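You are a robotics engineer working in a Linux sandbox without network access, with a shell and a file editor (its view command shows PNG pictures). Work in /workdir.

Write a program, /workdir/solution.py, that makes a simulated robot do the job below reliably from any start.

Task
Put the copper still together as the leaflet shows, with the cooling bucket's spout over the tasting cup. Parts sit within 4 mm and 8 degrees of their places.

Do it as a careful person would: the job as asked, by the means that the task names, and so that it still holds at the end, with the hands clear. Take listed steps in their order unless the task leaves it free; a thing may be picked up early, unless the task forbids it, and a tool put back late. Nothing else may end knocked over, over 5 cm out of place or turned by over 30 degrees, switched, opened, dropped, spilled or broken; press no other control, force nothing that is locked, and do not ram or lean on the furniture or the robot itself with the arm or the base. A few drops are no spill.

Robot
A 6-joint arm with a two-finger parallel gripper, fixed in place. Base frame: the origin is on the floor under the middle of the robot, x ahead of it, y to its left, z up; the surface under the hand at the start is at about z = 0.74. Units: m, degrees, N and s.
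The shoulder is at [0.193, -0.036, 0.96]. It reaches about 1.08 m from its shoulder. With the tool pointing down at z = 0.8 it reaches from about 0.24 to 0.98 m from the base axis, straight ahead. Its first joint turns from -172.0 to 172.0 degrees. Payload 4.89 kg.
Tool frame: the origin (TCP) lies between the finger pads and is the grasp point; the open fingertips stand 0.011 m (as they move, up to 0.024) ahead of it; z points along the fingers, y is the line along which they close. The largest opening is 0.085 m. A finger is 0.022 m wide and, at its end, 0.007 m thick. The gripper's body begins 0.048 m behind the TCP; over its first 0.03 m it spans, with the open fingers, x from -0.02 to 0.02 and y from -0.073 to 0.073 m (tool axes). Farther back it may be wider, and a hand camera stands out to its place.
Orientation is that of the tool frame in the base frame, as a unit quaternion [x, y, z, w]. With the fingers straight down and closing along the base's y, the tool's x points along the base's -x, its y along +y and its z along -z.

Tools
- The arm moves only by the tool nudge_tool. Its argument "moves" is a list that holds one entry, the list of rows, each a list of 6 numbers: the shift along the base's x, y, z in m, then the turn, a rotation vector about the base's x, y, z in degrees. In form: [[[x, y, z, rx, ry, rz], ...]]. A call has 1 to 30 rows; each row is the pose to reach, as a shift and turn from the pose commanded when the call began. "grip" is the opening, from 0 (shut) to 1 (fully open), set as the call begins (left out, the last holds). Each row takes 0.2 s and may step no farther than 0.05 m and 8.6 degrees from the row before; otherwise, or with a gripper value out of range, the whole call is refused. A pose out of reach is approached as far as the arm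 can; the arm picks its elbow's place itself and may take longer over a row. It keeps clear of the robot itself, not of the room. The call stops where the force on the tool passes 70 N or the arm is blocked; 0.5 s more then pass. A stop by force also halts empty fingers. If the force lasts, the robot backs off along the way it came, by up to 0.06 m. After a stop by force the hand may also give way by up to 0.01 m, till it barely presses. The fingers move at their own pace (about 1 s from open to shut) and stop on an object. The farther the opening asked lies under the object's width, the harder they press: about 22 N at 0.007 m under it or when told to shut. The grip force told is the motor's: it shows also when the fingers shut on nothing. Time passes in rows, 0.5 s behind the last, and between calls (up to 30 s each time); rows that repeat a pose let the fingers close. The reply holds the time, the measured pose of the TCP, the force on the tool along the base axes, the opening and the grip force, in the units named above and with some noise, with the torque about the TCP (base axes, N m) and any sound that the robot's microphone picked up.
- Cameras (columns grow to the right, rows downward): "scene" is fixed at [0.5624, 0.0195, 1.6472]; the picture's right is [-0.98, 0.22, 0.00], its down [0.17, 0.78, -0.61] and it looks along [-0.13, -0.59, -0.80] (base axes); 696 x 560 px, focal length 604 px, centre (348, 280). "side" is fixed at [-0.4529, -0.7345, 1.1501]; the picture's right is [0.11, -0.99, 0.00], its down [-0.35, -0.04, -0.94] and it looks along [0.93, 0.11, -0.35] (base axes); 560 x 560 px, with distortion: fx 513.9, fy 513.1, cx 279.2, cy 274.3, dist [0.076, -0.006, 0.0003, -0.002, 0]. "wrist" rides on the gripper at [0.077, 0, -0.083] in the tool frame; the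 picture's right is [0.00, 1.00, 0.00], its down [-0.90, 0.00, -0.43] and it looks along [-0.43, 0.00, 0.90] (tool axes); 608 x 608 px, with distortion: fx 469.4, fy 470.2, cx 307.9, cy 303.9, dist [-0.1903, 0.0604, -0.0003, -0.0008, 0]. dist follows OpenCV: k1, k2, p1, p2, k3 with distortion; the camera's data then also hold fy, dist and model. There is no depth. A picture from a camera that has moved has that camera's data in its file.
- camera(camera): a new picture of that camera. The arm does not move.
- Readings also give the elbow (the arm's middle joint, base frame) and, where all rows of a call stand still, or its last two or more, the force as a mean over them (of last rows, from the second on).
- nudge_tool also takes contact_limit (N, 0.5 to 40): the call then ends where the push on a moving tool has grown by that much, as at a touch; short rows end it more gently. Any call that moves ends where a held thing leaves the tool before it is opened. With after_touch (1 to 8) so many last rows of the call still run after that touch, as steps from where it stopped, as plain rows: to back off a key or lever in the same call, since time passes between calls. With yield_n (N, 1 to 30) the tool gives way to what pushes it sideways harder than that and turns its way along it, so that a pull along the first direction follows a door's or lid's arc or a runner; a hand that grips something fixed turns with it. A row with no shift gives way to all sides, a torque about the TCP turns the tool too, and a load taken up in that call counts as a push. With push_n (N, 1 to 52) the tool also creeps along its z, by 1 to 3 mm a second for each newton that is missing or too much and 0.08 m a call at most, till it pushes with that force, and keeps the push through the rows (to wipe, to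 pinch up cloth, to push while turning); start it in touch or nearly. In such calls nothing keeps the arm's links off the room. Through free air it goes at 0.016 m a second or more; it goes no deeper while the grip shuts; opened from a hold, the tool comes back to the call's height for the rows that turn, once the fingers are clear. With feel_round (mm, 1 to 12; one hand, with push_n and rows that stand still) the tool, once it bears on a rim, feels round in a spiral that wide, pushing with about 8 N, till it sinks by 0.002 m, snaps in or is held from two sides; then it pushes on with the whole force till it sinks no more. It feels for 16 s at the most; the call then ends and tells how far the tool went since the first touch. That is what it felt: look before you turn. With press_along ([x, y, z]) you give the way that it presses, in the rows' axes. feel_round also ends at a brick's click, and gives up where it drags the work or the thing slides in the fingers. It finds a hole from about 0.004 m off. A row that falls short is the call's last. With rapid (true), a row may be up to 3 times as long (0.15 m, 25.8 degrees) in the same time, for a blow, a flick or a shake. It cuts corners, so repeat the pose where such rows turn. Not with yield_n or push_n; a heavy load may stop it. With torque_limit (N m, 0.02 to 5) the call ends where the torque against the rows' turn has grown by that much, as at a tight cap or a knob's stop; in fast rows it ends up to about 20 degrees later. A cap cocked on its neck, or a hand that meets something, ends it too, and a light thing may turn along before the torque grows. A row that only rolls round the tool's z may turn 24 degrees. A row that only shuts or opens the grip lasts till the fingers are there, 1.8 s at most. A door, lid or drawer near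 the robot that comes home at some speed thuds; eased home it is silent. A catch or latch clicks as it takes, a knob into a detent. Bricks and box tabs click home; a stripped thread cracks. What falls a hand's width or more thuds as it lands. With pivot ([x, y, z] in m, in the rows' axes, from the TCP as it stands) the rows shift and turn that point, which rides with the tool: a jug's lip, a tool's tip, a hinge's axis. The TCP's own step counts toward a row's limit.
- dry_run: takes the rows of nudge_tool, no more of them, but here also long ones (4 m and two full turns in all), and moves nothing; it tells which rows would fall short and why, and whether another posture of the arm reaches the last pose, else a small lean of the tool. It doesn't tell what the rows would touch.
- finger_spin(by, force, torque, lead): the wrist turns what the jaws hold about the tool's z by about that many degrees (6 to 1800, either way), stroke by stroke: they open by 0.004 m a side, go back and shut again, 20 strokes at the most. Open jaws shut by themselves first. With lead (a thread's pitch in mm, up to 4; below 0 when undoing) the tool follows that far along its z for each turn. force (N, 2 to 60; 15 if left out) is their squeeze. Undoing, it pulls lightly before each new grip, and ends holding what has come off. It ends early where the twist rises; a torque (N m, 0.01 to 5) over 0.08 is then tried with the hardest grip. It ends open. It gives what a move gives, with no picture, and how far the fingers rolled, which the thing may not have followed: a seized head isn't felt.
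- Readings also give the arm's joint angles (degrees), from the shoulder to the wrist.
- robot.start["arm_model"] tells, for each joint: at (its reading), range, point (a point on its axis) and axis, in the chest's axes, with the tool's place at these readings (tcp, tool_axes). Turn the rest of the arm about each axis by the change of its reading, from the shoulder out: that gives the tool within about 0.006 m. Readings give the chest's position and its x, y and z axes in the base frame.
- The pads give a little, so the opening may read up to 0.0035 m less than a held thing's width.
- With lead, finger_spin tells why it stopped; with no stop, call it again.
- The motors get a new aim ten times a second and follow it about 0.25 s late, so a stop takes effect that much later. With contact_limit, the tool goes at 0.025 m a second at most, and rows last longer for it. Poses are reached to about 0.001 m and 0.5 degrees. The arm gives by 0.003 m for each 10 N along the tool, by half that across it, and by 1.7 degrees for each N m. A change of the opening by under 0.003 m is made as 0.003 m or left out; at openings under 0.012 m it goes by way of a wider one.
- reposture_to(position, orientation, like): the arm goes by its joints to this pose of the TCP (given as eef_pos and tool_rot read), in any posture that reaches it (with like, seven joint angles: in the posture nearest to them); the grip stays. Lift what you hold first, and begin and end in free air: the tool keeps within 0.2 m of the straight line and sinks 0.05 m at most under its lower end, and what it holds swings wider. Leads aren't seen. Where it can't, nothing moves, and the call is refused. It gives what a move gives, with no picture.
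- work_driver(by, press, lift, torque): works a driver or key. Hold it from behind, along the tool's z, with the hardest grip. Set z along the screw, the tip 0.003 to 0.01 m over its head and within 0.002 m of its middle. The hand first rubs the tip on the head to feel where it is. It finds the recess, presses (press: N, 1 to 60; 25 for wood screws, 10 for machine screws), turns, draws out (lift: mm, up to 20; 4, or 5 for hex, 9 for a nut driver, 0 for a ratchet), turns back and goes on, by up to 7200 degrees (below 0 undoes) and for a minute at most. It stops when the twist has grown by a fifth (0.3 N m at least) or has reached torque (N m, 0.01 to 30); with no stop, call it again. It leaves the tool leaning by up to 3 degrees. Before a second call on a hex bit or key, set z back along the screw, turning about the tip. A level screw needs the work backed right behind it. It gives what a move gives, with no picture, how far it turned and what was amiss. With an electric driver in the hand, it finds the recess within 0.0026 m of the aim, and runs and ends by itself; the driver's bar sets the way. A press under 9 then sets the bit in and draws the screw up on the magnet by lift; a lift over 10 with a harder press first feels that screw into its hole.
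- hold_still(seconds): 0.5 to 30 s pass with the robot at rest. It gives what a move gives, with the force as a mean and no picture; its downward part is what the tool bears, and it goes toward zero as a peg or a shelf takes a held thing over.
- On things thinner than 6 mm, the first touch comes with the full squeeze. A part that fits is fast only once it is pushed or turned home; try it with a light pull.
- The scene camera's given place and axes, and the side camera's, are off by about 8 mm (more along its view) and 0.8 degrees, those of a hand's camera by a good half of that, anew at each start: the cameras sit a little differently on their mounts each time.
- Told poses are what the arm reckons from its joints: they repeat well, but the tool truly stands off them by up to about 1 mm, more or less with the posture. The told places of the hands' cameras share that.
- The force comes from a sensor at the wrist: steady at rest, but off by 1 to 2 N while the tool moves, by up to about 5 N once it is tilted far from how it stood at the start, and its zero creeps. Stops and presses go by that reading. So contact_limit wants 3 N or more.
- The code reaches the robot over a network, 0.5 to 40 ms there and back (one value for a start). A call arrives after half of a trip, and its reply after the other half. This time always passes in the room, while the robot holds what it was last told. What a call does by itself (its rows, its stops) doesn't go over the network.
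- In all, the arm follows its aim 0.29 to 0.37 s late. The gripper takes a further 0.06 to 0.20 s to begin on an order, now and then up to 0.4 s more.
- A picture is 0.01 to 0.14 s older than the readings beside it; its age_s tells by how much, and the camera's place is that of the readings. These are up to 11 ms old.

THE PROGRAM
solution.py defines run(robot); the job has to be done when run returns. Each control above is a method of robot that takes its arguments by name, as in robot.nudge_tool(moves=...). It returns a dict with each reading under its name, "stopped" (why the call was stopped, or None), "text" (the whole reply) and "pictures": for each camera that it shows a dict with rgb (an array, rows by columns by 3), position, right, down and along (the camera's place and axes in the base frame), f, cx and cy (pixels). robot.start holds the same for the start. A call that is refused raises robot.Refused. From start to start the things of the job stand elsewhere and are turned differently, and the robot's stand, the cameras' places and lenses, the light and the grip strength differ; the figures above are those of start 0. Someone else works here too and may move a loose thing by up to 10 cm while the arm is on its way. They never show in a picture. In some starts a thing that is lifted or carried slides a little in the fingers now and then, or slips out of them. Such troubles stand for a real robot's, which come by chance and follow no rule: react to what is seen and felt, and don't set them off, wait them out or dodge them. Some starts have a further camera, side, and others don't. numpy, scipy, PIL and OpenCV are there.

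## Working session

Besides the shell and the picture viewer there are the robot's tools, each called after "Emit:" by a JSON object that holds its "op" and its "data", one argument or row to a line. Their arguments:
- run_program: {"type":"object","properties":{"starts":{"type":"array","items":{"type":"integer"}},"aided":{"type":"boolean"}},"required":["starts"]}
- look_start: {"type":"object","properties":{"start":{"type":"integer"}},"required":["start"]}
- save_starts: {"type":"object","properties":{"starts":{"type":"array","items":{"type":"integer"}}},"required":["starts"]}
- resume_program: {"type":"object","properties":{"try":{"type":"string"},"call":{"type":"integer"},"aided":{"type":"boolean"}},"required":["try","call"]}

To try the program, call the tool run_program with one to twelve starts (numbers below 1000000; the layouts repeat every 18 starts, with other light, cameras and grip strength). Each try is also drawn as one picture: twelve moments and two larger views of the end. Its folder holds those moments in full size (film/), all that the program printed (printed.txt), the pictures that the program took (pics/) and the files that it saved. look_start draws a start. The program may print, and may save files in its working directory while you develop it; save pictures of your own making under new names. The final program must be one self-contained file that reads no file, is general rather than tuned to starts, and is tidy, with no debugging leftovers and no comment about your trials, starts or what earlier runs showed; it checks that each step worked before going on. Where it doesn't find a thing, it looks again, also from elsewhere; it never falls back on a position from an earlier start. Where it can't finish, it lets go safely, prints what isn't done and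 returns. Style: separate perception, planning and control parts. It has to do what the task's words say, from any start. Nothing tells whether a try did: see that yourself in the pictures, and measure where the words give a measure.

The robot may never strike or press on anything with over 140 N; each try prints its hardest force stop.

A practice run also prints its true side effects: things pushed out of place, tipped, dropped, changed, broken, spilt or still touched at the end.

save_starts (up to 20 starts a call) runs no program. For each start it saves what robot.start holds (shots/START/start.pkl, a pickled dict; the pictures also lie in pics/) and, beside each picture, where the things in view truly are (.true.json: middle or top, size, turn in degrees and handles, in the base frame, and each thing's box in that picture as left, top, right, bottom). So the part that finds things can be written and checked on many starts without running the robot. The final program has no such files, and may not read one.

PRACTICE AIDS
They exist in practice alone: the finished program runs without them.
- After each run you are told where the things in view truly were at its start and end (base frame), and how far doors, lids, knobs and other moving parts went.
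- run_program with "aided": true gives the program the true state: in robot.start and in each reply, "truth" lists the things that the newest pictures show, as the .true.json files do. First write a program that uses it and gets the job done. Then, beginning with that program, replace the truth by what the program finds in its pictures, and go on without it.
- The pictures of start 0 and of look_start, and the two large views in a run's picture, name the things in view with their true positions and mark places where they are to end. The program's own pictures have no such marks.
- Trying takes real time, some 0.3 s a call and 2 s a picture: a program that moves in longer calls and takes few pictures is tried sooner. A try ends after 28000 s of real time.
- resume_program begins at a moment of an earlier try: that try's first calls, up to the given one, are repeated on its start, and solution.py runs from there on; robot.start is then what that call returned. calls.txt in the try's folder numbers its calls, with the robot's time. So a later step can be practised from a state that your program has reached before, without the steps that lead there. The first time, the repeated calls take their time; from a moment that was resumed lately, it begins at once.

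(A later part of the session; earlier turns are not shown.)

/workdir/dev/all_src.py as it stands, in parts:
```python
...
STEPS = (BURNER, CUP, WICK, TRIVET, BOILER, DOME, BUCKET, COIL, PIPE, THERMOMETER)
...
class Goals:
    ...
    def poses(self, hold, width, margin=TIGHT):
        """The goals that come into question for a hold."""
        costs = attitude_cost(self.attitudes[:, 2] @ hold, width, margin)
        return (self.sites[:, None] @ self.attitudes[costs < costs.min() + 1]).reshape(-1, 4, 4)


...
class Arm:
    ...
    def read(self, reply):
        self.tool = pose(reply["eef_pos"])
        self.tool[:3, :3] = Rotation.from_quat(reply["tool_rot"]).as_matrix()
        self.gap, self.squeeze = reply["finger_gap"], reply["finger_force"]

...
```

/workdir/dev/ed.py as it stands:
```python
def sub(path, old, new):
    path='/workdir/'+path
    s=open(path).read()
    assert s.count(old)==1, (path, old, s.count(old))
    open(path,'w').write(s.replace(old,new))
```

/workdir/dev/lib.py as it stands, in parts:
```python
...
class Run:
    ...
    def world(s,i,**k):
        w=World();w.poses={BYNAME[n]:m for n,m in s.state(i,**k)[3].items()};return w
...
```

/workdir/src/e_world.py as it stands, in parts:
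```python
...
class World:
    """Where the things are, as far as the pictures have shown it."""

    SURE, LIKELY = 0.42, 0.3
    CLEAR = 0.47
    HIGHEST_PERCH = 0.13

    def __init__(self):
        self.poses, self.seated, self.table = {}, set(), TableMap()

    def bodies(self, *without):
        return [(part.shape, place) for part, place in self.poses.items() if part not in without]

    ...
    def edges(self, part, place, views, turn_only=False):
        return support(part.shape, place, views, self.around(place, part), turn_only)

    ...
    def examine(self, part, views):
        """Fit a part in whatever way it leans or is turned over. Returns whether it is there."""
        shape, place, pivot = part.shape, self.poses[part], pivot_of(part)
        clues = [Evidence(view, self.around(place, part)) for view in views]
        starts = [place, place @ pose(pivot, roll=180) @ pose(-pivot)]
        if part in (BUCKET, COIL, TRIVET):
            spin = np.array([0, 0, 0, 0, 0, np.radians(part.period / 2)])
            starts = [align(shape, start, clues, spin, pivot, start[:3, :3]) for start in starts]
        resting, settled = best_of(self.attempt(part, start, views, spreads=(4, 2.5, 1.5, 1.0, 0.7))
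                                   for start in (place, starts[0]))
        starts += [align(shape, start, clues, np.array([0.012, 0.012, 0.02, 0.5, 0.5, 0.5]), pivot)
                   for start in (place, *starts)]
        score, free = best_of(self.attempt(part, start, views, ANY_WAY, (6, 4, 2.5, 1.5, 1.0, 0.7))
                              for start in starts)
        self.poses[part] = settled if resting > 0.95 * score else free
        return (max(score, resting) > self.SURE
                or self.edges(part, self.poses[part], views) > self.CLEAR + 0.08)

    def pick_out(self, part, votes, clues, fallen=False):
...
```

```bash
cd /workdir && cat src/g_plan.py
```

```text
OPEN = 0.085
PLAY = 0.012
APPROACH = (0.0, 0.02, 0.045, 0.08, 0.13)
TIGHT = 3.5 * MM
HOVER = 0.025


def box_distances(boxes, points, far):
    """For each box, how far the nearest point is from it; negative if one lies inside."""
    middles, halves = (boxes[:, :3] + boxes[:, 3:]) / 2, (boxes[:, 3:] - boxes[:, :3]) / 2
    for axis in (2, 0, 1):
        points = points[(points[:, axis] > boxes[:, axis].min() - far)
                        & (points[:, axis] < boxes[:, 3 + axis].max() + far)]
    x, y, z = (np.abs(points[:, k] - middles[:, k, None]) - halves[:, k, None] for k in range(3))
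    outside = np.sqrt(np.maximum(x, 0) ** 2 + np.maximum(y, 0) ** 2 + np.maximum(z, 0) ** 2)
    return np.min(outside + np.minimum(np.maximum(np.maximum(x, y), z), 0), axis=1, initial=far)


def hand_at(gap):
    return hand_boxes(round(min(gap, OPEN) / MM)) * MM


def headroom(boxes, upward):
    """How high the hand's boxes are over the table, given the row of its pose that tells heights.

    The pads, for which a touch of the table is harmless, count as higher than they are.
    """
    middles, halves = (boxes[:, :3] + boxes[:, 3:]) / 2, (boxes[:, 3:] - boxes[:, :3]) / 2
    heights = upward[..., 3:] + upward[..., :3] @ middles.T - np.abs(upward[..., :3]) @ halves.T
    heights[..., :2] += 2.8 * MM
    return heights.min(axis=-1) - TABLE


def slant(upward):
    """A cost for a tool that doesn't point straight down, given the same row."""
    return 10 * (1 + upward[..., 2])


def attitude_cost(upward, width, margin=TIGHT):
    """The cost of a pinching tool's slant; infinite where the hand would meet the table."""
    height = np.minimum(*(headroom(hand_at(gap), upward) for gap in (width, width + PLAY)))
    return np.where(height > margin, slant(upward), np.inf)


@lru_cache(maxsize=None)
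def grasps(handle):
    """The tool poses in a part's frame that pinch a handle, with their costs."""
    line = np.linspace(handle.start, handle.end, 21) * MM
    length, tip = np.linalg.norm(line[-1] - line[0]), fingertip(handle.width * MM)
    middles = np.array([(side * MM, 0, tip - depth * MM) for side in (0, -4, 4, -7, 7)
                        for depth in (-2, 0, 1, 2, 3, 4, 7, 10, 14, 19)])
    holds, costs = [], []
    for closing in map(unit, handle.closings):
        first = unit(np.cross(closing, np.cross(line[0] - line[-1], closing)) * 1e-3
                     + closing[2] * closing - UP)
        for angle in np.radians(range(0, 360, 10)):
            forward = np.cos(angle) * first + np.sin(angle) * np.cross(closing, first)
            hold = np.eye(4)
            hold[:3, :3] = np.c_[np.cross(closing, forward), closing, forward]
            x, _, z = np.moveaxis((line - line[10]) @ hold[:3, :3] + middles[:, None], -1, 0)
            on_pad = (np.abs(x) < 10 * MM) & (z < tip - MM) & (z > tip - 36 * MM)
            for middle, across, along, on in zip(middles, x, z, on_pad):
                touch = length * on.mean()
                if touch >= 4 * MM:
                    holds.append(shifted(hold, line[10] - hold[:3, :3] @ middle))
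                    costs.append(5 * np.exp(-touch / (5 * MM)) + 0.03 * abs(middle[0]) / MM
                                 + 2.5 * np.exp((along[on].mean() - tip) / (4 * MM))
                                 + 2.5 * np.exp((np.abs(across[on]).min() - 11 * MM) / (3 * MM)))
    return np.array(holds), np.array(costs) + handle.cost


def bulk_holds(part, place):
    """Holds that pinch a part round its middle from any side, the plainest first, with widths."""
    points = apply(place, part.shape.cloud)
    middle = apply(place, part.shape.skin[:, :3].mean(axis=0))
    for depth, side, pitch, yaw in product((7, 3), (0, 5, -5, 9, -9), (0, 15, -15, 30, -30),
                                           range(0, 360, 15)):
        tips = tool_pose(middle, yaw, pitch) @ pose((side * MM, 0, depth * MM))
        x, y, z = apply(inverse(tips), points).T
        between = y[(np.abs(x) < 11 * MM) & (z < 0)]
        if len(between) and (width := np.ptp(between)) + PLAY < OPEN:
            shift = pose((0, between.min() + width / 2, -fingertip(width)))
            yield inverse(place) @ tips @ shift, width


def fits_hand(part, hold, width):
    """Whether the hand keeps clear of the part as it comes, open, and as it pinches it."""
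    points = apply(inverse(hold), part.shape.cloud)
    return all(box_distances(hand_at(gap), points + back * UP, 2 * MM).min() > margin
               for gap, back, margin in ((width + 2.5 * MM, 0, 0), (width + PLAY, 0, 1.5 * MM),
                                         (width + PLAY, 0.015, MM), (width + PLAY, 0.035, MM)))


def copies(period):
    return np.array([pose(yaw=angle) for angle in range(0, 360, period or 15)])


@dataclass
class Goals:
    """Poses for a part: each of some attitudes at each of some sites, which keep heights."""

    attitudes: np.ndarray
    rise: float
    sites: np.ndarray = field(default_factory=lambda: np.eye(4)[None])

    @property
    def tilt(self):
        return tilt_of(self.attitudes[0])

    def floor(self, holds, width):
        """For each hold, a cost that no tool pose for these goals is under."""
        return np.min([attitude_cost(row @ holds, width) for row in self.attitudes[:, 2]], axis=0)

    def poses(self, hold, width, margin=TIGHT):
        """The goals that come into question for a hold."""
        costs = attitude_cost(self.attitudes[:, 2] @ hold, width, margin)
        return (self.sites[:, None] @ self.attitudes[costs < costs.min() + 1]).reshape(-1, 4, 4)


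def put_down_goals(part, tilt, sites):
    """Ways to leave a part on the table, first those that bring it nearest to standing upright.

    The tilt is the one that it has lain at.
    """
    def rank(rest):
        shaky = steadiness(part.shape, -rest[2, :3], 15) < -0.25 * MM
        return shaky, max(tilt_of(rest) - tilt, 0) + tilt_of(rest)

    for rest in sorted(rests(part), key=rank):
        turns = np.eye(4)[None] if tilt_of(rest) < 5 else copies(part.period)
        yield Goals(shifted(rest, TABLE * UP) @ turns, HOVER, sites)


def hover_over(part):
    """How high over its seat a part is brought before it is lowered into it."""
    return part.depth * MM + 0.03


def rise_from(part, place):
    """How far a part has to be lifted to come free."""
    lowest = apply(place, part.shape.cloud)[:, 2].min()
    return 0.04 if lowest < TABLE + 0.015 else max(0.04, part.depth * MM + 0.02)


class Space:
    """The room that the arm has among some bodies."""

    FAR = 0.03

    def __init__(self, kinematics, bodies):
        self.kinematics = kinematics
        self.clouds = [(apply(place, shape.middle), shape.reach, apply(place, shape.cloud))
                       for shape, place in bodies]
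        self.tree = cKDTree(np.vstack([np.zeros((1, 3)), *(cloud for *_, cloud in self.clouds)]))

    def room(self, tool, gap, load=None):
        """The least clearance of the arm, the hand and its load, which is points in the tool frame.

        The pads, whose place is known best, count as farther off than they are.
        """
        boxes, centre = hand_at(gap), apply(tool, (0.02, 0, -0.06))
        near = [cloud for middle, reach, cloud in self.clouds
                if np.linalg.norm(middle - centre) < reach + 0.16]
        hand = box_distances(boxes, apply(inverse(tool), np.vstack([np.zeros((1, 3)), *near])),
                             self.FAR)
        hand[:2] *= 2
        links = self.kinematics.links(self.kinematics.posture(tool))
        room = min(hand.min(), headroom(boxes, tool[2]), self.distance(links, 0.06 + self.FAR) - 0.06)
        return room if load is None else min(room, self.distance(apply(tool, load), self.FAR))

    def distance(self, points, far):
        return min(self.tree.query(points, distance_upper_bound=far)[0].min(), far,
                   points[:, 2].min() - TABLE)

    def best_tool(self, tools, width, rise, bound=np.inf, extra=0.0, margin=TIGHT):
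        """Of tool poses at which to take or leave a part, the best one's cost and index.

        The hand needs room to come or go along its fingers, open, and to rise with the part.
        """
        stations = np.repeat(tools[None], len(APPROACH) + 4, axis=0)
        stations[:len(APPROACH), :, :3, 3] -= np.multiply.outer(APPROACH, tools[:, :3, 2])
        stations[len(APPROACH):, :, 2, 3] += np.linspace(0, rise, 4)[:, None]
        gaps = [width + PLAY] * len(APPROACH) + [width] * 4
        cheap = extra + slant(tools[:, 2]) + self.kinematics.strain(stations).max(axis=0)
        best = (bound, None)
        for index in np.argsort(cheap):
            if cheap[index] >= best[0] - 0.05:
                break
            cost = cheap[index]
            for tool, gap in zip(stations[:, index], gaps):
                room = self.room(tool, gap)
                cost = max(cost, cheap[index] + 4 * np.exp(-room / (5 * MM))
                           if room > margin else np.inf)
                if cost >= best[0]:
                    break
            else:
                best = (cost, index)
        return best

    def plan_move(self, part, place, goals, rise=0.04, bound=26.0):
        """The best way to take a part for one of the goals: the hold and its width, or None."""
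        start, options = Goals(place @ copies(part.period), rise), []
        for handle in part.handles:
            (holds, costs), width = grasps(handle), handle.width * MM
            leave = goals.floor(holds, width)
            floor = costs + start.floor(holds, width) + leave
            options += [(floor[i], costs[i], leave[i], holds[i], width)
                        for i in np.flatnonzero(floor < bound)]
        plan, patience = None, 25
        for floor, cost, least, hold, width in sorted(options, key=lambda option: option[0]):
            if floor >= bound or not patience:
                break
            takes, leaves = start.poses(hold, width) @ hold, goals.poses(hold, width) @ hold
            strains = [self.kinematics.strain(tools).min() for tools in (takes, leaves)]
            if floor + sum(strains) >= bound or not fits_hand(part, hold, width):
                continue
            patience -= plan is not None
            take, index = self.best_tool(takes, width, start.rise, bound - cost - least)
            if index is None:
                continue
            leave, goal = self.best_tool(leaves, width, goals.rise, bound - cost - take)
            if goal is not None:
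                bound, plan = cost + take + leave, (inverse(place) @ takes[index], width)
        return plan

    def plan_rescue(self, part, place):
        """A hold, with its width, that gets a part out of a tight spot. None if there is none."""
        for hold, width in bulk_holds(part, place):
            tools = (place @ hold)[None]
            if self.best_tool(tools, width, 0.01)[1] is not None and fits_hand(part, hold, width):
                return hold, width
        return None

    def free_sites(self, outline, near, count=3):
        """Free places on the table, in easy reach and not far from a point, at all headings."""
        steps = np.arange(-1.0, 1.0, 0.03)
        spots = np.dstack(np.meshgrid(steps, steps)).reshape(-1, 2)
        edge = depth_inside(outline, spots)
        spots, edge = spots[edge > 0.08], edge[edge > 0.08]
        free, _ = cKDTree(self.tree.data[::5, :2]).query(spots)
        radius = np.linalg.norm(spots - self.kinematics.centre[:2], axis=1)
        costs = (np.linalg.norm(spots - near[:2], axis=1) + 8 * np.maximum(0.14 - free, 0)
                 + 4 * np.maximum(0.15 - edge, 0) + 3 * np.maximum(np.abs(radius - 0.62) - 0.08, 0))
        sites = []
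        for _ in range(count if len(spots) else 0):
            spot = spots[costs.argmin()]
            sites += [pose((*spot, 0), yaw) for yaw in range(0, 360, 15)]
            costs[np.linalg.norm(spots - spot, axis=1) < 0.1] += 0.3
        return np.array(sites)

    def way_out(self, tool, gap, load, rise):
        """The shift that frees the hand: straight up, unless it or its load lies under something."""
        def room(shift):
            way = [*np.linspace(0.25 * shift, shift, 6), *np.linspace(shift, shift + 0.12 * UP, 7)]
            return min(self.room(shifted(tool, step), gap, load) for step in way)

        if room(rise * UP) > min(self.room(tool, gap, load) - MM, 2 * MM):
            return rise * UP
        shifts = [length * direction(angle) + lift * UP for length in (0.03, 0.06)
                  for lift in (0.012, rise) for angle in range(0, 360, 30)]
        return max([rise * UP, *(shift for shift in shifts if np.isfinite(
            self.kinematics.strain(shifted(tool, shift))))], key=room)

    def arch(self, start, goal, gap, load):
        """Postures that lead up from one tool pose, over all that is in the way, down to another."""
        arm = self.kinematics
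        first, last = arm.posture(start), arm.posture(goal)
        ends = [self.room(tool, gap, load) for tool in (start, goal)]
        far = np.linalg.norm(start[:2, 3] - goal[:2, 3]) > 0.08

        def clear(begin, end, margin, floor=TABLE - 1):
            for posture in np.linspace(begin, end, 2 + int(arm.effort(begin, end) / 0.015)):
                tool = arm.tool(posture)
                lowest = min(headroom(hand_at(gap), tool[2]) + TABLE,
                             np.inf if load is None else apply(tool, load)[:, 2].min())
                if lowest < floor or self.room(tool, gap, load) < margin:
                    return False
            return True

        for level in np.arange(min(start[2, 3], goal[2, 3]), 1.3, 0.02):
            up, over = arm.raised(first, level), arm.raised(last, level)
            if (clear(up, over, 0.02, TABLE + 0.12 * far)
                    and clear(first, up, min(ends[0] - MM, 2 * MM))
                    and clear(over, last, min(ends[1] - MM, 2 * MM))):
                return [first, up, over, last]
        return None

    def route(self, start, goal, gap, load=None):
        """An arch from one tool pose to another, with steps aside at its ends if it needs them."""
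        if direct := self.arch(start, goal, gap, load):
            return direct
        ends = [shifted(tool, self.way_out(tool, gap, load, 0.02)) for tool in (start, goal)]
        middle = self.arch(*ends, gap, load)
        return middle and [self.kinematics.posture(start), *middle, self.kinematics.posture(goal)]

    def viewpoints(self, mount, targets, distance, count, hiders, eyes, gap, load):
        """Tool poses from which the camera sees some points, from sides as different as may be."""
        middle, options = targets.mean(axis=0), []
        for yaw in range(0, 360, 30):
            for pitch in (-10, 5, 20, 35):
                tool = tool_pose((0, 0, 0), yaw, pitch)
                camera = tool @ mount
                eye = middle - distance * unit(camera[:3, 2] - 0.15 * camera[:3, 1])
                tool[:3, 3] = eye - camera[:3, 3]
                strain = self.kinematics.strain(tool)
                if np.isfinite(strain) and self.room(tool, gap, load) > 0.025:
                    depth, _ = cast(hiders, eye, unit(targets - eye))
                    hidden = np.mean(depth < np.linalg.norm(targets - eye, axis=1))
                    options.append((80 * hidden + 10 * (strain + slant(tool[2])), eye, tool))
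        eyes, chosen = list(eyes), []
        while options and len(chosen) < count:
            _, eye, tool = options.pop(np.argmin([
                cost - min([50, *(angle_between(eye - middle, other - middle) for other in eyes)])
                for cost, eye, _ in options]))
            eyes.append(eye)
            chosen.append(tool)
        return sorted(chosen, key=lambda tool: self.kinematics.posture(tool)[5])


def survey_stations(kinematics, rings, pitch):
    """Tool poses high over the table, in rings around the robot."""
    for radius in rings:
        for angle in np.arange(-150, 150, np.degrees(0.26 / (radius + 0.1))):
            tool = tool_pose((kinematics.centre + radius * direction(angle)) * (1, 1, 0)
                             + (TABLE + 0.37) * UP, angle, pitch)
            if np.isfinite(kinematics.strain(tool)):
                yield tool


@dataclass
class Load:
    """A part in the hand.

    It has the tool's pose in its frame, the pinched width, the tilt that it lay at and a count of
    the tries to seat it.
    """

    part: Part
    hold: np.ndarray
    width: float
    tilt: float
    tries: int = 0

    def place(self, tool):
        return tool @ inverse(self.hold)

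    def points(self):
        return apply(inverse(self.hold), self.part.shape.cloud[::7])


class Planner:
    """Chooses what to take, how to hold it and where to leave it."""

    def __init__(self, kinematics, world):
        self.kinematics, self.world = kinematics, world

    def space(self, *without):
        return Space(self.kinematics, self.world.bodies(*without))

    def seat_goals(self, part):
        return Goals(self.world.seat(part) @ copies(part.period), hover_over(part))

    def table_goals(self, part, place, tilt):
        sites = self.space(part).free_sites(self.world.table.outline, place[:3, 3])
        return put_down_goals(part, tilt, sites)

    def plan(self, part, place, onward=False):
        """How to take a part for its seat or else for the table: the hold and its width, or None.

        To go onward, it must at least end nearer to upright.
        """
        space, tilt = self.space(part), tilt_of(place)
        seat = [self.seat_goals(part)] if part is self.world.next_part() else []
        for goals in (*seat, *self.table_goals(part, place, tilt)):
            if onward and goals.tilt > max(tilt - 10, 5):
                break
            if plan := space.plan_move(part, place, goals, rise_from(part, place)):
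                return plan
        return None

    def choose_hold(self, part):
        """What to take for a step, with the hold and its width: the part or one in its way."""
        world = self.world
        first = world.topmost(part)
        middles = {other: apply(place, other.shape.middle) for other, place in world.poses.items()
                   if other in STEPS and other is not PIPE and other not in world.seated}
        spot = apply(world.poses[first], first.shape.middle)
        gaps = {other: np.linalg.norm(middle - spot) - other.shape.reach
                for other, middle in middles.items() if other is not first}
        for other in (first, *(other for other in sorted(gaps, key=gaps.get) if gaps[other] < 0.1)):
            place = world.poses[other]
            if plan := self.plan(other, place) or self.space(other).plan_rescue(other, place):
                return other, *plan
        return None

    def suited(self, load, tool, goals):
        """The goals that suit a load as it is held, the best first, each at another heading.

        The hold is never quite the planned one, so less room will do than in the plan.
        """
        space, poses = self.space(), goals.poses(load.hold, load.width, TIGHT / 3)
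        tools = poses @ load.hold
        costs = 0.1 * np.array([np.linalg.norm(rotation_between(tool, other)) for other in tools])
        while True:
            _, index = space.best_tool(tools, load.width, goals.rise, extra=costs, margin=TIGHT / 3)
            if index is None:
                return
            yield poses[index]
            costs[np.sum(poses[:, :3, :3] * poses[index, :3, :3], axis=(1, 2)) > 2.6] = np.inf

    def choose_seat(self, load, tool):
        """The pose in its seat that suits a load as it is held, or None."""
        return next(self.suited(load, tool, self.seat_goals(load.part)), None)

    def choose_rest(self, load, tool):
        """A free place on the table for a load, at best one from which it can be taken onward."""
        for goals in self.table_goals(load.part, load.place(tool), load.tilt):
            if options := list(islice(self.suited(load, tool, goals), 8)):
                return next((goal for goal in options if self.plan(load.part, goal, onward=True)),
                            options[0])
        return None
```

```bash
cd /workdir && cat src/i_job.py
```

```text
class Job:
    """The assembly, step by step."""

    MOVES_PER_STEP = 30
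    AIMS = (0.0, -1.3 * MM, 1.3 * MM, 0.0)
    SURVEYS = (((0.36, 0.58, 0.80), 0), ((0.3, 0.47, 0.69), 15))

    def __init__(self, robot):
        self.arm, self.world, self.load, self.trusted = Arm(robot), World(), None, set()
        self.planner = Planner(self.arm.kinematics, self.world)
        self.world.table.add(self.arm.view(robot.start))

    # ---- Getting about ----

    def route(self, goal):
        route = self.planner.space().route(self.arm.tool, goal, self.arm.gap,
                                           self.load and self.load.points())
        if route is None:
            raise Mishap("there is no free way")
        return route

    def travel(self, goal):
        self.arm.travel(self.route(goal))

    def back_off(self, distance=0.1):
        """Draw the empty hand back along its fingers, as far as it has room."""
        arm, space = self.arm, self.planner.space()
        least, goal = min(space.room(arm.tool, arm.gap), TIGHT) - 2 * MM, None
        for step in np.linspace(0.01, distance, 10):
            tool = backed(arm.tool, step)
            if space.room(tool, arm.gap) < least or np.isinf(arm.kinematics.strain(tool)):
                break
            goal = tool
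        if goal is not None:
            arm.line(goal)

    # ---- Looking ----

    def look(self):
        """A picture. Empty fingers open for it; of a load it tells how that sits in them."""
        arm, load = self.arm, self.load
        if load is None:
            if arm.gap < OPEN - 5 * MM and self.planner.space().room(arm.tool, OPEN) > 0.01:
                arm.grip(OPEN)
            return arm.look()
        self.check_grip()
        view = arm.look()
        place = find_in_hand(load.part.shape, load.place(view.tool), view,
                             self.world.around(view.tool))
        load.hold = inverse(place) @ view.tool
        view.hand.append((load.part.shape, place))
        return view

    def visit(self, tool):
        """The pictures from a tool pose: one, or none if the arm doesn't get there."""
        try:
            self.travel(tool)
        except Mishap:
            if self.load is not None:
                self.check_grip()
            return []
        return [self.look()]

    def survey(self, rings, pitch):
        """Pictures from above of the whole table, whose outline grows with them."""
        kinematics, table, space = self.arm.kinematics, self.world.table, self.planner.space()
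        stations = [tool for tool in survey_stations(kinematics, rings, pitch)
                    if space.room(tool, OPEN) > 0.025]
        views = []
        while True:
            here = kinematics.posture(self.arm.tool)
            efforts = {index: kinematics.effort(here, kinematics.posture(tool))
                       for index, tool in enumerate(stations) if not views
                       or depth_inside(table.outline, apply(tool, (-0.08, 0, 0.3))) > -0.08}
            if not efforts:
                return views
            for view in self.visit(stations.pop(min(efforts, key=efforts.get))):
                views.append(view)
                table.add(view)

    def look_round(self, part, place, distance, count, known=()):
        """Pictures of a part's place from other sides than those of the known views."""
        targets = apply(place, spread_sample(part.shape.skin, 60)[:, :3])
        tools = self.planner.space().viewpoints(
            self.arm.camera.mount, targets, distance, count, self.world.bodies(part),
            [view.eye for view in known], self.arm.gap if self.load else OPEN,
            self.load and self.load.points())
        return [view for tool in tools for view in self.visit(tool)]

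    def look_closely(self, part, count, known=()):
        return self.look_round(part, self.world.poses[part],
                               min(0.19 + 1.3 * part.shape.reach, 0.36), count, known)

    def take_stock(self):
        """Find all the things on the table, and the error in the hand camera's told pose."""
        world, camera, views = self.world, self.arm.camera, []
        for rings, pitch in self.SURVEYS:
            views += self.survey(rings, pitch)
            if not world.search([BASE], views, least=0.25):
                break
        else:
            raise Stuck("the base is not to be seen")
        world.poses[BASE], = calibrate(camera, world.bodies(), views, (12, 8, 5, 3, 2, 1.5, 1))
        missing = world.search([LEAFLET, STAND], views, least=0.3)
        missing += world.search(LARGEST_FIRST, views)
        near = self.look_round(BASE, world.poses[BASE], 0.33, 5)
        if not world.follow(BASE, near):
            self.relocate(BASE)
            views, near = [], self.look_round(BASE, world.poses[BASE], 0.33, 5)
        world.poses[BASE], = calibrate(camera, [(BASE.shape, world.poses[BASE])], views + near,
                                       (3, 2, 1.5, 1, 1))
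        for part in missing:
            self.find(part)
        self.review(near)

    def sweeps(self, part, last):
        """Sets of pictures in which to look for a part: under its last place, then everywhere."""
        if last is not None:
            last, views = shifted(last, (TABLE - last[2, 3]) * UP), []
            for _ in range(2):
                views += self.look_round(part, last, 0.42, 3, views)
                yield views, apply(last, part.shape.middle)
        for rings, pitch in self.SURVEYS:
            yield self.survey(rings, pitch), None

    def find(self, part, last=None):
        """Look for a thing, however it lies. Returns the pictures it was found in, or none."""
        world = self.world
        for views, near in self.sweeps(part, last):
            if not world.search([part], views, near, fallen=part in STEPS, least=0.2):
                close = self.look_closely(part, 3)
                if world.examine(part, close) if part in STEPS else world.follow(part, close):
                    return views
                world.forget(part)
        return []

    def relocate(self, part):
        """Look for a thing that isn't where it was. What isn't a part stays, if it isn't found."""
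        world = self.world
        before = world.forget(part)
        self.find(part, before)
        if part not in STEPS:
            found, world.poses[part] = world.poses.get(part, before), before
            world.move(part, found)

    def confirm(self, part):
        """Look at a part from several sides, and note whether it is in its seat."""
        world, views = self.world, [self.look()]
        for count in (1, 2):
            views += self.look_closely(part, count, views)
            world.follow(BASE, views)
            if world.sits(part, views):
                world.seated.add(part)
                return
        world.seated.discard(part)
        if not world.examine(part, views):
            self.relocate(part)
        elif world.in_seat(part, world.poses[part]):
            world.seated.add(part)

    def review(self, views):
        """Check the things that the views show. Returns whether one had to be looked for.

        One that turns up where it was is trusted till the next part is taken.
        """
        world, doubted = self.world, False
        for part in (BASE, STAND, LEAFLET, *STEPS):
            wanted = self.load is None or part is BASE or part in world.seated
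            if wanted and part not in self.trusted and world.misses(part, views):
                before, doubted = world.poses[part], True
                (self.confirm if part in world.seated else self.relocate)(part)
                if part in world.poses and world.same_place(part, before):
                    self.trusted.add(part)
        return doubted

    def check_still(self):
        """Look at the still from all round, and strike off what no longer sits."""
        world = self.world
        views = self.look_round(BOILER, shifted(world.poses[BASE], 0.08 * UP), 0.36, 4)
        self.review(views)
        world.follow(BASE, views)
        for part in STEPS:
            if part in world.seated and world.shows(part, views) and not world.sits(part, views):
                self.confirm(part)

    # ---- Taking a part ----

    def watch(self, part, hold, view):
        """Check that a part which the hand nears, and the things around it, are where they were."""
        world, planned = self.world, self.world.poses[part] @ hold
        if not world.follow(part, [view]):
            self.back_off()
            self.relocate(part)
            raise Mishap(f"the {part.name} wasn't there")
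        if apart(world.poses[part] @ hold, planned) > 0.02 or self.review([view]):
            raise Mishap("something has been moved")

    def reach_for(self, part, hold, width):
        """Bring the open fingers round a part, looking at it on the way."""
        world, arm = self.world, self.arm
        self.travel(backed(world.poses[part] @ hold, APPROACH[-1]))
        self.watch(part, hold, self.look())
        arm.grip(width + PLAY)
        arm.line(backed(world.poses[part] @ hold, APPROACH[2]))
        view = arm.look()
        self.watch(part, hold, view)
        tool = world.poses[part] @ hold
        if part is COIL:
            world.spin(part, [view])
        arm.line(backed(tool, APPROACH[2] - 5 * MM))
        if arm.feel(tool, 3 * MM, 4) and apart(arm.tool, tool) > 2.5 * MM:
            self.back_off()
            self.relocate(part)
            raise Mishap(f"the fingers met something at the {part.name}")

    def take(self, part, hold, width):
        """Grip a part and lift it free."""
        arm = self.arm
        self.reach_for(part, hold, width)
        arm.grip(width - 15 * MM)
        start, place = arm.tool, self.world.forget(part)
        self.load, self.trusted = Load(part, inverse(place) @ start, width, tilt_of(place)), set()
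        self.check_grip()
        lift = self.planner.space().way_out(start, arm.gap, self.load.points(),
                                            rise_from(part, place))
        if arm.feel(shifted(start, lift), 4 * MM, 15):
            self.check_grip()
            arm.feel(start, 2 * MM, 25)
            self.release()
            self.relocate(part)
            raise Mishap(f"the {part.name} was caught on something")
        self.look()

    def holding(self):
        load, arm = self.load, self.arm
        return arm.squeeze > 6 and max(load.width - 11 * MM, MM) < arm.gap < load.width + 7 * MM

    def check_grip(self):
        if not self.holding():
            raise Mishap(f"the {self.load.part.name} is not in the fingers")

    # ---- Leaving a part ----

    def aim(self):
        """Look at the load and its seat. Returns the tool pose that seats it with the least turn.

        A picture tells least about lengths along its view, so further tries vary the aim that way.
        """
        world, load, view = self.world, self.load, self.look()
        for thing in dict.fromkeys((BASE, *hosts(load.part))):
            world.follow(thing, [view], limit=0.6 * MM)
        seat, period = world.seat(load.part), load.part.period
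        seat = shifted(seat, self.AIMS[load.tries - 1] * unit((seat[:3, 3] - view.eye) * (1, 1, 0)))
        turn = yaw_of(load.place(view.tool)) - yaw_of(seat)
        return seat @ pose(yaw=period * round(turn / period) if period else turn) @ load.hold

    def lower(self, tool, spare):
        """Go down gently to a tool pose, or a spare length lower. Returns whether the load rests."""
        return (self.arm.feel(shifted(tool, 2.5 * MM * UP), 1.5 * MM, 4)
                or self.arm.feel(shifted(tool, -spare * UP), 0.6 * MM, 3))

    def insert(self, goal):
        """Lower the load from over its seat into it. Returns whether it came to rest there."""
        arm, load, part = self.arm, self.load, self.load.part
        for height in (8 * MM, 4 * MM):
            tool = self.aim()
            if self.planner.space().room(tool, arm.gap) < 0:
                raise Mishap(f"the {part.name} has turned in the fingers")
            if arm.feel(shifted(tool, (part.depth * MM + height) * UP), 3 * MM, 5):
                return False
        rests = self.lower(tool, 5 * MM)
        height = load.place(self.look().tool)[2, 3] - goal[2, 3]
        return rests and height < np.clip(part.depth / 2, 3.5, 6) * MM

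    def seat(self):
        """Put the load into its seat. Returns False, still holding it, if its hold doesn't suit."""
        arm, load, part = self.arm, self.load, self.load.part
        goal = self.planner.choose_seat(load, arm.tool)
        if goal is None:
            return False
        load.tries += 1
        above = shifted(goal, hover_over(part) * UP)
        arm.travel(self.route(above @ load.hold)[:-1])
        if self.review([self.look()]):
            raise Mishap("something has been moved")
        self.travel(above @ load.hold)
        if not self.insert(goal):
            arm.line(shifted(arm.tool, (above[2, 3] - load.place(arm.tool)[2, 3]) * UP))
            raise Mishap(f"the {part.name} didn't come to rest in its seat")
        self.release()
        self.confirm(part)
        if self.world.next_part() in (part, None):
            self.check_still()
        return True

    def set_down(self):
        """Leave the load at a free place on the table, as near to upright as its hold allows."""
        arm, load = self.arm, self.load
        goal = self.planner.choose_rest(load, arm.tool)
        if goal is None:
            raise Stuck(f"there is no way to set the {load.part.name} down")
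        self.travel(shifted(goal @ load.hold, HOVER * UP))
        self.look()
        if self.planner.space().room(goal @ load.hold, arm.gap) < 0:
            raise Mishap(f"the {load.part.name} has turned in the fingers")
        if not arm.feel(shifted(goal @ load.hold, 8 * MM * UP), 3 * MM, 5):
            self.lower(goal @ load.hold, 0.04)
        self.release()
        if not self.world.examine(load.part, self.look_closely(load.part, 2)):
            self.relocate(load.part)

    def release(self):
        self.check_grip()
        arm, load = self.arm, self.load
        self.world.poses[load.part], self.load = load.place(arm.tool), None
        arm.grip(load.width + PLAY)
        self.back_off()

    # ---- The whole job ----

    def recover(self):
        """Learn where a part that has left the fingers has gone, and whether it hit the still."""
        arm, world, load = self.arm, self.world, self.load
        self.load, last, seat = None, load.place(arm.tool), world.seat(load.part)
        arm.grip(load.width + PLAY)
        self.back_off(0.06)
        if load.tries and np.linalg.norm(last[:2, 3] - seat[:2, 3]) < 0.02:
            world.poses[load.part] = seat
            self.confirm(load.part)
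        else:
            self.review(self.find(load.part, last))
        near = np.linalg.norm(last[:2, 3] - world.poses[BASE][:2, 3]) < 0.25
        if near and world.seated and load.part in world.poses:
            self.check_still()

    def fetch(self, part):
        """Take the part whose turn it is, or first one that is in its way."""
        world = self.world
        if part not in world.poses:
            world.poses[part] = world.seat(part)
            self.confirm(part)
            if part not in world.poses:
                raise Stuck(f"the {part.name} is not to be seen")
            return
        choice = self.planner.choose_hold(part)
        if choice is None:
            raise Stuck(f"there is no way to take the {part.name}")
        self.take(*choice)

    def advance(self, part):
        """Make the next move toward seating a part."""
        load = self.load
        if load is None:
            self.fetch(part)
        elif not self.holding():
            self.recover()
        elif load.part is not part or load.tries == len(self.AIMS) or not self.seat():
            self.set_down()

    def assemble(self):
        self.take_stock()
        moves = dict.fromkeys(STEPS, 0)
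        while part := self.world.next_part():
            moves[part] += 1
            if moves[part] > self.MOVES_PER_STEP:
                raise Stuck(f"the {part.name} didn't go into its seat")
            try:
                self.advance(part)
            except Mishap as mishap:
                print(f"Step {STEPS.index(part) + 1}: {mishap}.")

    def unload(self):
        """Leave a part that is still in the hand at a free place."""
        if self.load is not None and self.holding():
            self.set_down()

    def stand_clear(self):
        """Draw the hand away. What it still holds is first lowered till it rests."""
        arm, kinematics = self.arm, self.arm.kinematics
        if self.load is not None and self.holding():
            lowest = apply(arm.tool, self.load.points())[:, 2].min()
            arm.feel(shifted(arm.tool, (TABLE - lowest - 5 * MM) * UP), 2 * MM, 4)
            self.release()
        self.load, here, space = None, kinematics.posture(arm.tool), self.planner.space()
        stations = [tool for tool in survey_stations(kinematics, (0.36,), 0)
                    if space.distance(tool[None, :3, 3], 0.15) >= 0.15]
        self.travel(min(stations, key=lambda tool: kinematics.effort(here, kinematics.posture(tool))))


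def run(robot):
    job = Job(robot)
    for stage in (job.assemble, job.unload, job.stand_clear):
        try:
            stage()
        except Exception as reason:  # Whatever ends a stage, the later ones leave things safe.
            print(f"Stopped: {reason}.")
    left = [part.name for part in STEPS if part not in job.world.seated]
    print(f"Not in place: {', '.join(left)}." if left else "The still is assembled.")
```

```bash
cd /workdir && cp -r src /tmp/src_bak5 && python3 - <<'E'
exec(open('/workdir/dev/ed.py').read())
sub('src/e_world.py', '''        return (max(score, resting) > self.SURE
                or self.edges(part, self.poses[part], views) > self.CLEAR + 0.08)
''', '''        sharp = self.edges(part, self.poses[part], views) > self.CLEAR + 0.08
        return max(score, resting) > (self.FAINT if sharp else self.SURE)
''')
sub('src/e_world.py', '''    SURE, LIKELY = 0.42, 0.3
''', '''    SURE, LIKELY, FAINT = 0.42, 0.3, 0.2
''')
sub('src/i_job.py', '''fallen=part in STEPS, least=0.2)''', '''fallen=part in STEPS, least=world.FAINT)''')
E
cat dev/t7.py; cat dev/t6.py
```

```text
# statistical fallen-part planner test: t7.py SEED N [parts]
exec(open('/workdir/dev/t6.py').read().split("if __name__")[0])
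def fallen(j,p,rng,tb):
    w=j.world;S=j.space(p);a=w.poses[p][:2,3];b=w.seat(p)[:2,3];R=rests(p)[1:]
    if p is BOILER: R=R[:1]
    wts=np.array([0.25 if tilt_of(r)>170 and p is not THERMOMETER else 1 for r in R]);rest=R[rng.choice(len(R),p=wts/wts.sum())]
    flat=cKDTree(S.tree.data[S.tree.data[:,2]<TABLE+0.03][:,:2]);pts=p.shape.cloud[::4]
    def ok(pl): return S.tree.query(apply(pl,pts))[0].min()>1*MM and depth_inside(tb.outline,pl[:3,3])>0.02 and flat.query(apply(pl,p.shape.middle)[:2])[0]>0.008
    while True:
        pl=pose((*(a+(b-a)*rng.uniform()**2+rng.normal(0,0.04,2)),TABLE),rng.uniform(0,360))@rest
        if ok(pl): break
    ax=pl[:3,2];d=unit(np.cross(ax,UP))*rng.choice([-1,1]) if abs(ax[2])<0.9 else direction(rng.uniform(0,360));touch=''
    for _ in range(int(rng.uniform(0,0.15)/0.002)):
        if not ok(shifted(pl,0.002*d)): touch='T';break
        pl=shifted(pl,0.002*d)
    return pl,touch
def case(seed,p):
    rng=np.random.default_rng([seed,STEPS.index(p)]);k=18+int(rng.integers(18))
    if k not in LAY: LAY[k]=layout(k)
    start,Q,tb=LAY[k];j=mkjob(start,Q,tb);before(j,p);pl,touch=fallen(j,p,rng,tb);j.world.poses[p]=pl
    return j,k,touch
LAY={}
if __name__=='__main__':
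  for seed in range(int(sys.argv[1]),int(sys.argv[1])+int(sys.argv[2])):
    for p in [PARTS[n] for n in sys.argv[3:]] or STEPS:
        j,k,touch=case(seed,p)
        print(seed,k,SHORT[p],touch,f'R{np.linalg.norm(j.world.poses[p][:2,3]-(0.06,0)):.2f}',chain(j,p),flush=True)
# offline planner chain: t6.py nominal K.. | drops K.. | rests K PART..
exec(open('/workdir/dev/lib.py').read())
class FakeJob: pass
def mkjob(start,poses,table):
    j=FakeJob();j.world=World();j.world.poses=dict(poses);j.world.table=table;j.planner=Planner(Kinematics(start),j.world)
    j.tool=tool_pose((0.45,-0.1,1.1),0);j.space=j.planner.space;return j
def chain(j,part,n=8):
    o='';w=j.world;P=j.planner
    for _ in range(n):
        t=time.time();o+=f' [{tilt_of(w.poses[part]):.0f}]'
        c=P.choose_hold(part)
        if c is None: return o+' STUCK'+f' {time.time()-t:.0f}s'
        p,hold,wd=c
        if p is not part: o+=f' ({SHORT[p]})'
        if all(abs(wd-h.width*MM)>1e-6 for h in p.handles): o+=' rescue'
        a=w.poses[p]@hold;r1=j.space().route(j.tool,backed(a,0.13),OPEN);rise=rise_from(p,w.poses[p]);pl=w.forget(p)
        L=Load(p,hold,wd,tilt_of(pl));S=j.space();out=S.way_out(a,wd,L.points(),rise);j.tool=shifted(a,out);g=None
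        if p is part: g=P.choose_seat(L,j.tool);rise=hover_over(p)
        fin=g is not None
        if not fin:
            g=P.choose_rest(L,j.tool);rise=HOVER
            if g is None: w.poses[p]=pl;return o+' NOGOAL'
        b=g@hold;r2=S.route(j.tool,shifted(b,rise*UP),wd,L.points())
        o+=f" w{wd/MM:.0f} {180-tilt_of(a):.0f}>{180-tilt_of(b):.0f} r{S.room(a,wd+PLAY)/MM:.0f}/{S.room(b,wd+PLAY)/MM:.0f}{'' if r1 else ' R1!'}{'' if r2 else ' R2!'}{' aside' if len(r1 or [])>4 or len(r2 or [])>4 else ''}{' side' if abs(out[0])+abs(out[1])>0 else ''} {time.time()-t:.0f}s"
        w.poses[p]=g;j.tool=backed(b,0.1)
        if fin: w.seated.add(p);return o+' OK'
    return o+' LOOP'
def layout(k):
    start,shots,T=load(k);mt,Q=pickle.load(open(f'/workdir/data/fit{k}.pkl','rb'));cam=Camera();tb=TableMap()
    V=[mkview(s[1],cam,0.085) for s in shots if s[0]=='survey'];cam.error=inverse(TOLD_MOUNT)@mt
    for v in V: tb.add(v)
    return start,{PARTS[n]:p for n,p in Q.items()},tb
def before(j,p):
    for q in STEPS[:STEPS.index(p)]: j.world.poses[q]=j.world.seat(q);j.world.seated.add(q)
if __name__=='__main__':
  mode=sys.argv[1]
  if mode=='nominal':
    for k in map(int,sys.argv[2:]):
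        j=mkjob(*layout(k));print(k,' |'.join(SHORT[p][:3]+chain(j,p).replace(' [0]','').replace(' OK','') for p in STEPS),flush=True)
  if mode=='drops':
    for k in map(int,sys.argv[2:]):
        start,Q,tb=layout(k+18);r=Run(f'012_start{k}')
        for name,n0,n1,last,known,t in pickle.load(open(r.d+'/drops.pkl','rb')):
            p=BYNAME[name];nx=[x for x in r.states if x[1]>=n1 and name in x[3]]
            if t['centre'][2]<0.7 or tilt_of(nx[0][3][name])<5 or p is BURNER: continue
            j=mkjob(start,Q,tb);before(j,p);j.world.poses[p]=nx[0][3][name];print(k,SHORT[p],chain(j,p),flush=True)
  if mode=='rests':
    rng=np.random.default_rng(int(sys.argv[2]));start,Q,tb=layout(int(sys.argv[2]))
    for p in [PARTS[n] for n in sys.argv[3:]] or STEPS:
        for rest in rests(p)[1:]:
            j=mkjob(start,Q,tb);before(j,p);S=j.space(p)
            while True:
                pl=pose((*(Q[p][:2,3]+rng.normal(0,0.06,2)),TABLE),rng.uniform(0,360))@rest
                if S.tree.query(apply(pl,p.shape.cloud[::5]))[0].min()>2*MM and depth_inside(tb.outline,pl[:3,3])>0.04 and cKDTree(S.tree.data[:,:2]).query(pl[:2,3])[0]>0.008: break
            j.world.poses[p]=pl;print(sys.argv[2],SHORT[p],f'R{np.linalg.norm(pl[:2,3]-(0.06,0)):.2f}',chain(j,p),flush=True)
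```

```bash
cd /workdir && cat dev/debug.py; (timeout 560 python3 dev/t7.py 0 6 > /tmp/t7a.txt 2>&1 &) ; timeout 560 python3 dev/t7.py 6 6 > /tmp/t7b.txt 2>&1; sleep 5; cat /tmp/t7a.txt /tmp/t7b.txt | awk '{print $3, $NF ~ /s$/ ? $(NF-1) : $NF}' | sort | uniq -c; grep -hv 'OK$' /tmp/t7a.txt /tmp/t7b.txt | cut -c1-260
```

```text
# ---- DEV ONLY ----
import pickle, time, traceback, json
_LOG = open('log.txt', 'w'); _N = [0]; _TRUTH = {}; _T = [0.0]; _PICS = []; _T0 = time.process_time()
_NAMES = {'still base': BASE, 'spirit burner': BURNER, 'wick holder': WICK, 'tasting cup': CUP, 'iron trivet': TRIVET,
          'copper boiler': BOILER, 'copper dome': DOME, 'cooling bucket': BUCKET, 'copper coil': COIL,
          'swan neck pipe': PIPE, 'thermometer': THERMOMETER, 'pipe stand': STAND, 'leaflet': LEAFLET}
def _log(*a):
    print(f'[{_N[0]} t{_T[0]:.0f} c{time.process_time()-_T0:.0f}]', *a, file=_LOG, flush=True)
def _p(m):
    return f'({m[0,3]*1000:.1f},{m[1,3]*1000:.1f},{m[2,3]*1000:.1f} y{yaw_of(m):.1f} t{tilt_of(m):.1f})'
def _bbox(part, place):
    c = apply(place, part.shape.cloud)
    return c
def _cmp(part, place):
    t = _TRUTH.get(part)
    if t is None: return ''
    c = apply(place, part.shape.cloud); loc = apply(pose(yaw=-t['yaw']), c)
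    mid = apply(pose(yaw=t['yaw']), (loc.min(0) + loc.max(0)) / 2)
    if not part.period: mid = (c.min(0) + c.max(0)) / 2
    return f" err{np.round((mid - t['centre']) * 1000, 1).tolist()} truth(y{t['yaw']} t{t.get('tilt')} z{t.get('foot_top_z')})"
class _Robot:
    def __init__(self, robot):
        self._r = robot; self.start = robot.start; self.Refused = robot.Refused
        self._truth(robot.start)
    def _truth(self, r):
        for t in r.get('truth') or []:
            if t['name'] in _NAMES: _TRUTH[_NAMES[t['name']]] = t
    def __getattr__(self, name):
        f = getattr(self._r, name)
        def call(**k):
            _N[0] += 1
            r = f(**k); self._truth(r)
            if name == 'camera':
                p = dict(r['pictures'][k['camera']]); rgb = p.pop('rgb')
                _PICS.append((_N[0], p, _JOB[0].arm.gap if _JOB else 0, r.get('truth')))
                _log('   cam', len(_PICS) - 1)
            else:
                _T[0] = r['time']
                o = {a: b for a, b in k.items() if a != 'moves'}
                m = k.get('moves', [[[0] * 6]])[0]
                _log('   ', name[:5], len(m), np.round(np.array(m[-1]) * [1e3, 1e3, 1e3, 1, 1, 1], 1).tolist(), o, '->', r['eef_pos'], 'F', r['contact_force'], 'M', r['moment'], 'g', r['finger_gap'], r['finger_force'], r['stopped'] or '',
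                     *[l for l in r['text'].split('\n') if any(w in l.lower() for w in ('sound', 'short', 'thud', 'click', 'microph'))])
            return r
        return call
_JOB = []; _STATES = []
def _wrap(cls, name, show=None):
    f = getattr(cls, name)
    def g(self, *a, **k):
        d = ' '.join(x.name if isinstance(x, Part) else str([y.name for y in x]) if isinstance(x, (list, tuple)) and x and isinstance(x[0], Part) else '' for x in a)
        if cls is Job and name != 'look': _log(name, d)
        try:
            r = f(self, *a, **k)
        except Exception as e:
            _log(name, 'raised', repr(e), '' if isinstance(e, (Mishap, Stuck)) else traceback.format_exc()); raise
        if show and (t := show(self, r, *a, **k)): _log(name, d, '=>', t)
        if _JOB:
            j = _JOB[0]
            _STATES.append((_N[0], len(_PICS), name, {p.name: m.copy() for p, m in j.world.poses.items()}, j.load and (j.load.part.name, j.load.hold.copy()), j.arm.camera.mount @ j.arm.camera.error, j.arm.camera.mount.copy()))
        return r
    setattr(cls, name, g)
def _show_parts(w, parts):
    return '; '.join(f'{p.name[:8]} {_p(w.poses[p])}{_cmp(p, w.poses[p])}' if p in w.poses else f'{p.name} MISSING' for p in parts)
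def _show_look(s, v):
    l = s.load
    return '' if l is None else f'hold {_p(l.hold)} part {_p(l.place(v.tool))}{_cmp(l.part, l.place(v.tool))}'
_SHOW = {
 'take_stock': lambda s, r: _p(s.arm.camera.mount) + _p(s.arm.camera.mount @ s.arm.camera.error) + '\n  ' + _show_parts(s.world, list(s.world.poses)).replace('; ', '\n  '),
 'confirm': lambda s, r, p, *a: f'{p in s.world.seated} {_show_parts(s.world, [p])} seat {_p(s.world.seat(p))}',
 'find': lambda s, r, p, *a: _show_parts(s.world, [p]),
 'seat': lambda s, r: f'{r}',
 'look': _show_look,
}
for _n, _f in list(vars(Job).items()):
    if callable(_f) and _n not in ('__init__', 'route', 'travel', 'check_grip', 'aim', 'assemble', 'holding', 'sweeps', 'look_round', 'back_off', 'visit', 'advance', 'review', 'watch', 'look_closely', 'lower', 'insert'):
        _wrap(Job, _n, _SHOW.get(_n))
_wrap(Planner, 'choose_hold', lambda s, r, p: 'None' if r is None else f'{r[0].name} w{r[2]*1000:.0f} tool {_p(s.world.poses[r[0]] @ r[1])} part {_p(s.world.poses[r[0]])}')
_wrap(Planner, 'choose_rest', lambda s, r, l, t: 'None' if r is None else f'part {_p(r)} tool {_p(r @ l.hold)}')
_wrap(World, 'follow', lambda s, r, p, v, *a, **k: f'{r} {s.rate(p, s.poses[p], v)} {_show_parts(s, [p])}')
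_wrap(World, 'pick_out', lambda s, r, p, *a, **k: f'{r[0]:.2f} ' + (_p(r[1]) if r[1] is not None else ''))
_wrap(World, 'examine', lambda s, r, p, v: f'{r} {s.rate(p, s.poses[p], v)} {_show_parts(s, [p])}')
_init = Job.__init__
def _init2(self, robot):
    _init(self, robot); _JOB.append(self)
Job.__init__ = _init2
_run = run
def run(robot):
    try:
        _run(_Robot(robot))
    except Exception:
        traceback.print_exc(); _log(traceback.format_exc())
    finally:
        _log('END')
        pickle.dump((_PICS, _STATES, {k: v for k, v in robot.start.items() if k != 'pictures'}), open('dbg.pkl', 'wb'))
      7 boiler OK
      4 boiler STUCK
     11 bucket OK
     12 burner OK
     11 coil OK
     12 cup OK
     11 dome OK
      2 pipe LOOP
      9 pipe OK
     11 thermometer OK
     11 trivet OK
     12 wick OK
0 26 boiler  R1.03  [121] STUCK 1s
2 33 boiler T R0.71  [121] STUCK 3s
3 18 boiler  R0.80  [121] STUCK 2s
8 20 pipe T R0.56  [90] w11 1>1 r7/7 5s [90] w11 1>1 r7/7 4s [90] w11 1>1 r8/8 4s [90] w11 1>1 r8/8 4s [90] w11 1>1 r8/8 4s [90] w11 1>1 r8/8 4s [90] w11 1>1 r8/8 4s [90] w11 1>1 r8/8 4s LOOP
10 23 boiler T R0.72  [121] STUCK 4s
11 19 pipe T R0.92  [90] w11 11>11 r5/5 5s [90] w11 1>1 r7/7 5s [90] w11 1>1 r7/7 5s [90] w11 1>1 r8/8 4s [90] w11 1>1 r8/8 4s [90] w11 1>1 r8/8 4s [90] w11 1>1 r8/8 4s [90] w11 1>1 r8/8 5s LOOP
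```

```bash
cd /workdir && ls runs | wc -l; for r in runs/0{11,13,17,19,20,22,23,24,25,26}_*; do n=$(grep -c "left the tool\|not in the fingers" $r/printed.txt 2>/dev/null); if [ "$n" != 0 ]; then echo "== $r: $(grep "left the tool\|not in the fingers" $r/printed.txt | cut -c1-8 | tr '\n' ' ') $(grep -h "find .*=>" $r/log.txt | sed 's/.*find //; s/err.*//' | tr '\n' ';' | cut -c1-300)"; fi; done; ls -d runs/0{11,13,17,19,20,22,23,24,25,26}_* | wc -l
```

```text
96
== runs/011_start3: cooling   cooling bucket   => cooling  (332.4,-321.6,768.5 y7.3 t90.0) ;
== runs/013_start3: dome: st cooling   dome  => dome (977.0,-401.4,764.1 y-3.5 t81.6) ;cooling bucket  => cooling  (415.3,-143.6,770.1 y-112.8 t90.2) ;
== runs/017_start10: Step 1:  Step 6:   spirit burner  => spirit b (712.5,-59.4,740.0 y-2.3 t0.0) ;spirit burner  => spirit b (722.5,-40.2,740.0 y-7.6 t0.0) ;dome  => dome (825.8,-184.9,740.0 y9.3 t0.0) ;
== runs/019_start18: Step 7:  Step 8:  Step 8:  Step 8:   cooling bucket  => cooling  (308.4,-683.0,739.6 y-81.0 t0.3) ;coil  => coil (107.0,-854.7,761.8 y-49.2 t83.6) ;coil  => coil (116.4,-873.2,759.6 y-60.7 t83.4) ;coil  => coil (184.6,-1064.6,761.6 y-91.9 t83.7) ;
== runs/019_start20: Step 6:   tasting cup  => tasting  (451.7,-395.6,740.0 y1.7 t0.0) ;dome  => dome MISSING;dome  => dome MISSING;
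== runs/020_start27: Step 6:   dome  => dome (723.1,476.3,740.0 y9.4 t0.0) ;
== runs/023_start32: Step 1:   spirit burner  => spirit b (732.8,-26.9,740.0 y12.6 t0.0) ;
== runs/024_start102: Step 6:  Step 9:   dome  => dome (1027.4,-92.3,763.5 y36.1 t81.6) ;swan neck  => swan nec (690.4,-474.6,779.9 y-131.4 t114.4) ;swan neck  => swan nec (583.1,-302.5,773.6 y98.1 t93.4) ;
== runs/024_start103: Step 1:  Step 7:   spirit burner  => spirit b (742.1,-109.2,762.2 y70.6 t90.3) ;cooling bucket  => cooling  (325.6,-329.8,740.0 y130.0 t0.0) ;cooling bucket  => cooling  (252.9,-323.2,740.0 y129.8 t0.0) ;
== runs/024_start106: Step 7:   cooling bucket  => cooling  (420.2,-559.4,769.0 y-130.6 t90.0) ;
== runs/024_start108: Step 4:   trivet  => trivet (242.8,-515.3,783.7 y28.5 t87.7) ;thermometer  => thermome (411.0,-763.5,740.7 y9.2 t0.9) ;coil  => coil (122.5,-883.8,740.0 y37.0 t0.0) ;
== runs/026_start114: Step 2:  Step 5:   tasting cup  => tasting  (654.5,-548.8,738.6 y-7.1 t0.7) ;boiler  => boiler (930.3,-520.3,740.0 y-9.8 t0.0) ;
== runs/026_start116: Step 6:   dome  => dome (832.5,373.0,740.0 y4.7 t0.0) ;
== runs/026_start120: Step 3:  Step 5:   leaflet => leaflet (615.7,-693.4,740.0 y-133.9 t0.0) ;thermometer => thermome (537.1,-697.3,740.0 y5.1 t0.0) ;wick holder  => wick hol (766.4,-471.0,751.0 y-60.3 t90.0) ;wick holder  => wick hol (648.5,35.4,762.0 y2.8 t135.1) ;boiler  => boiler (842.2,-396.6,740.0 y-9.7 t0.0) ;
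== runs/026_start123: Step 5:  Step 6:   boiler  => boiler (697.5,-426.0,740.0 y-2.6 t0.0) ;dome  => dome (857.1,-307.7,740.0 y16.8 t0.0) ;
59
```

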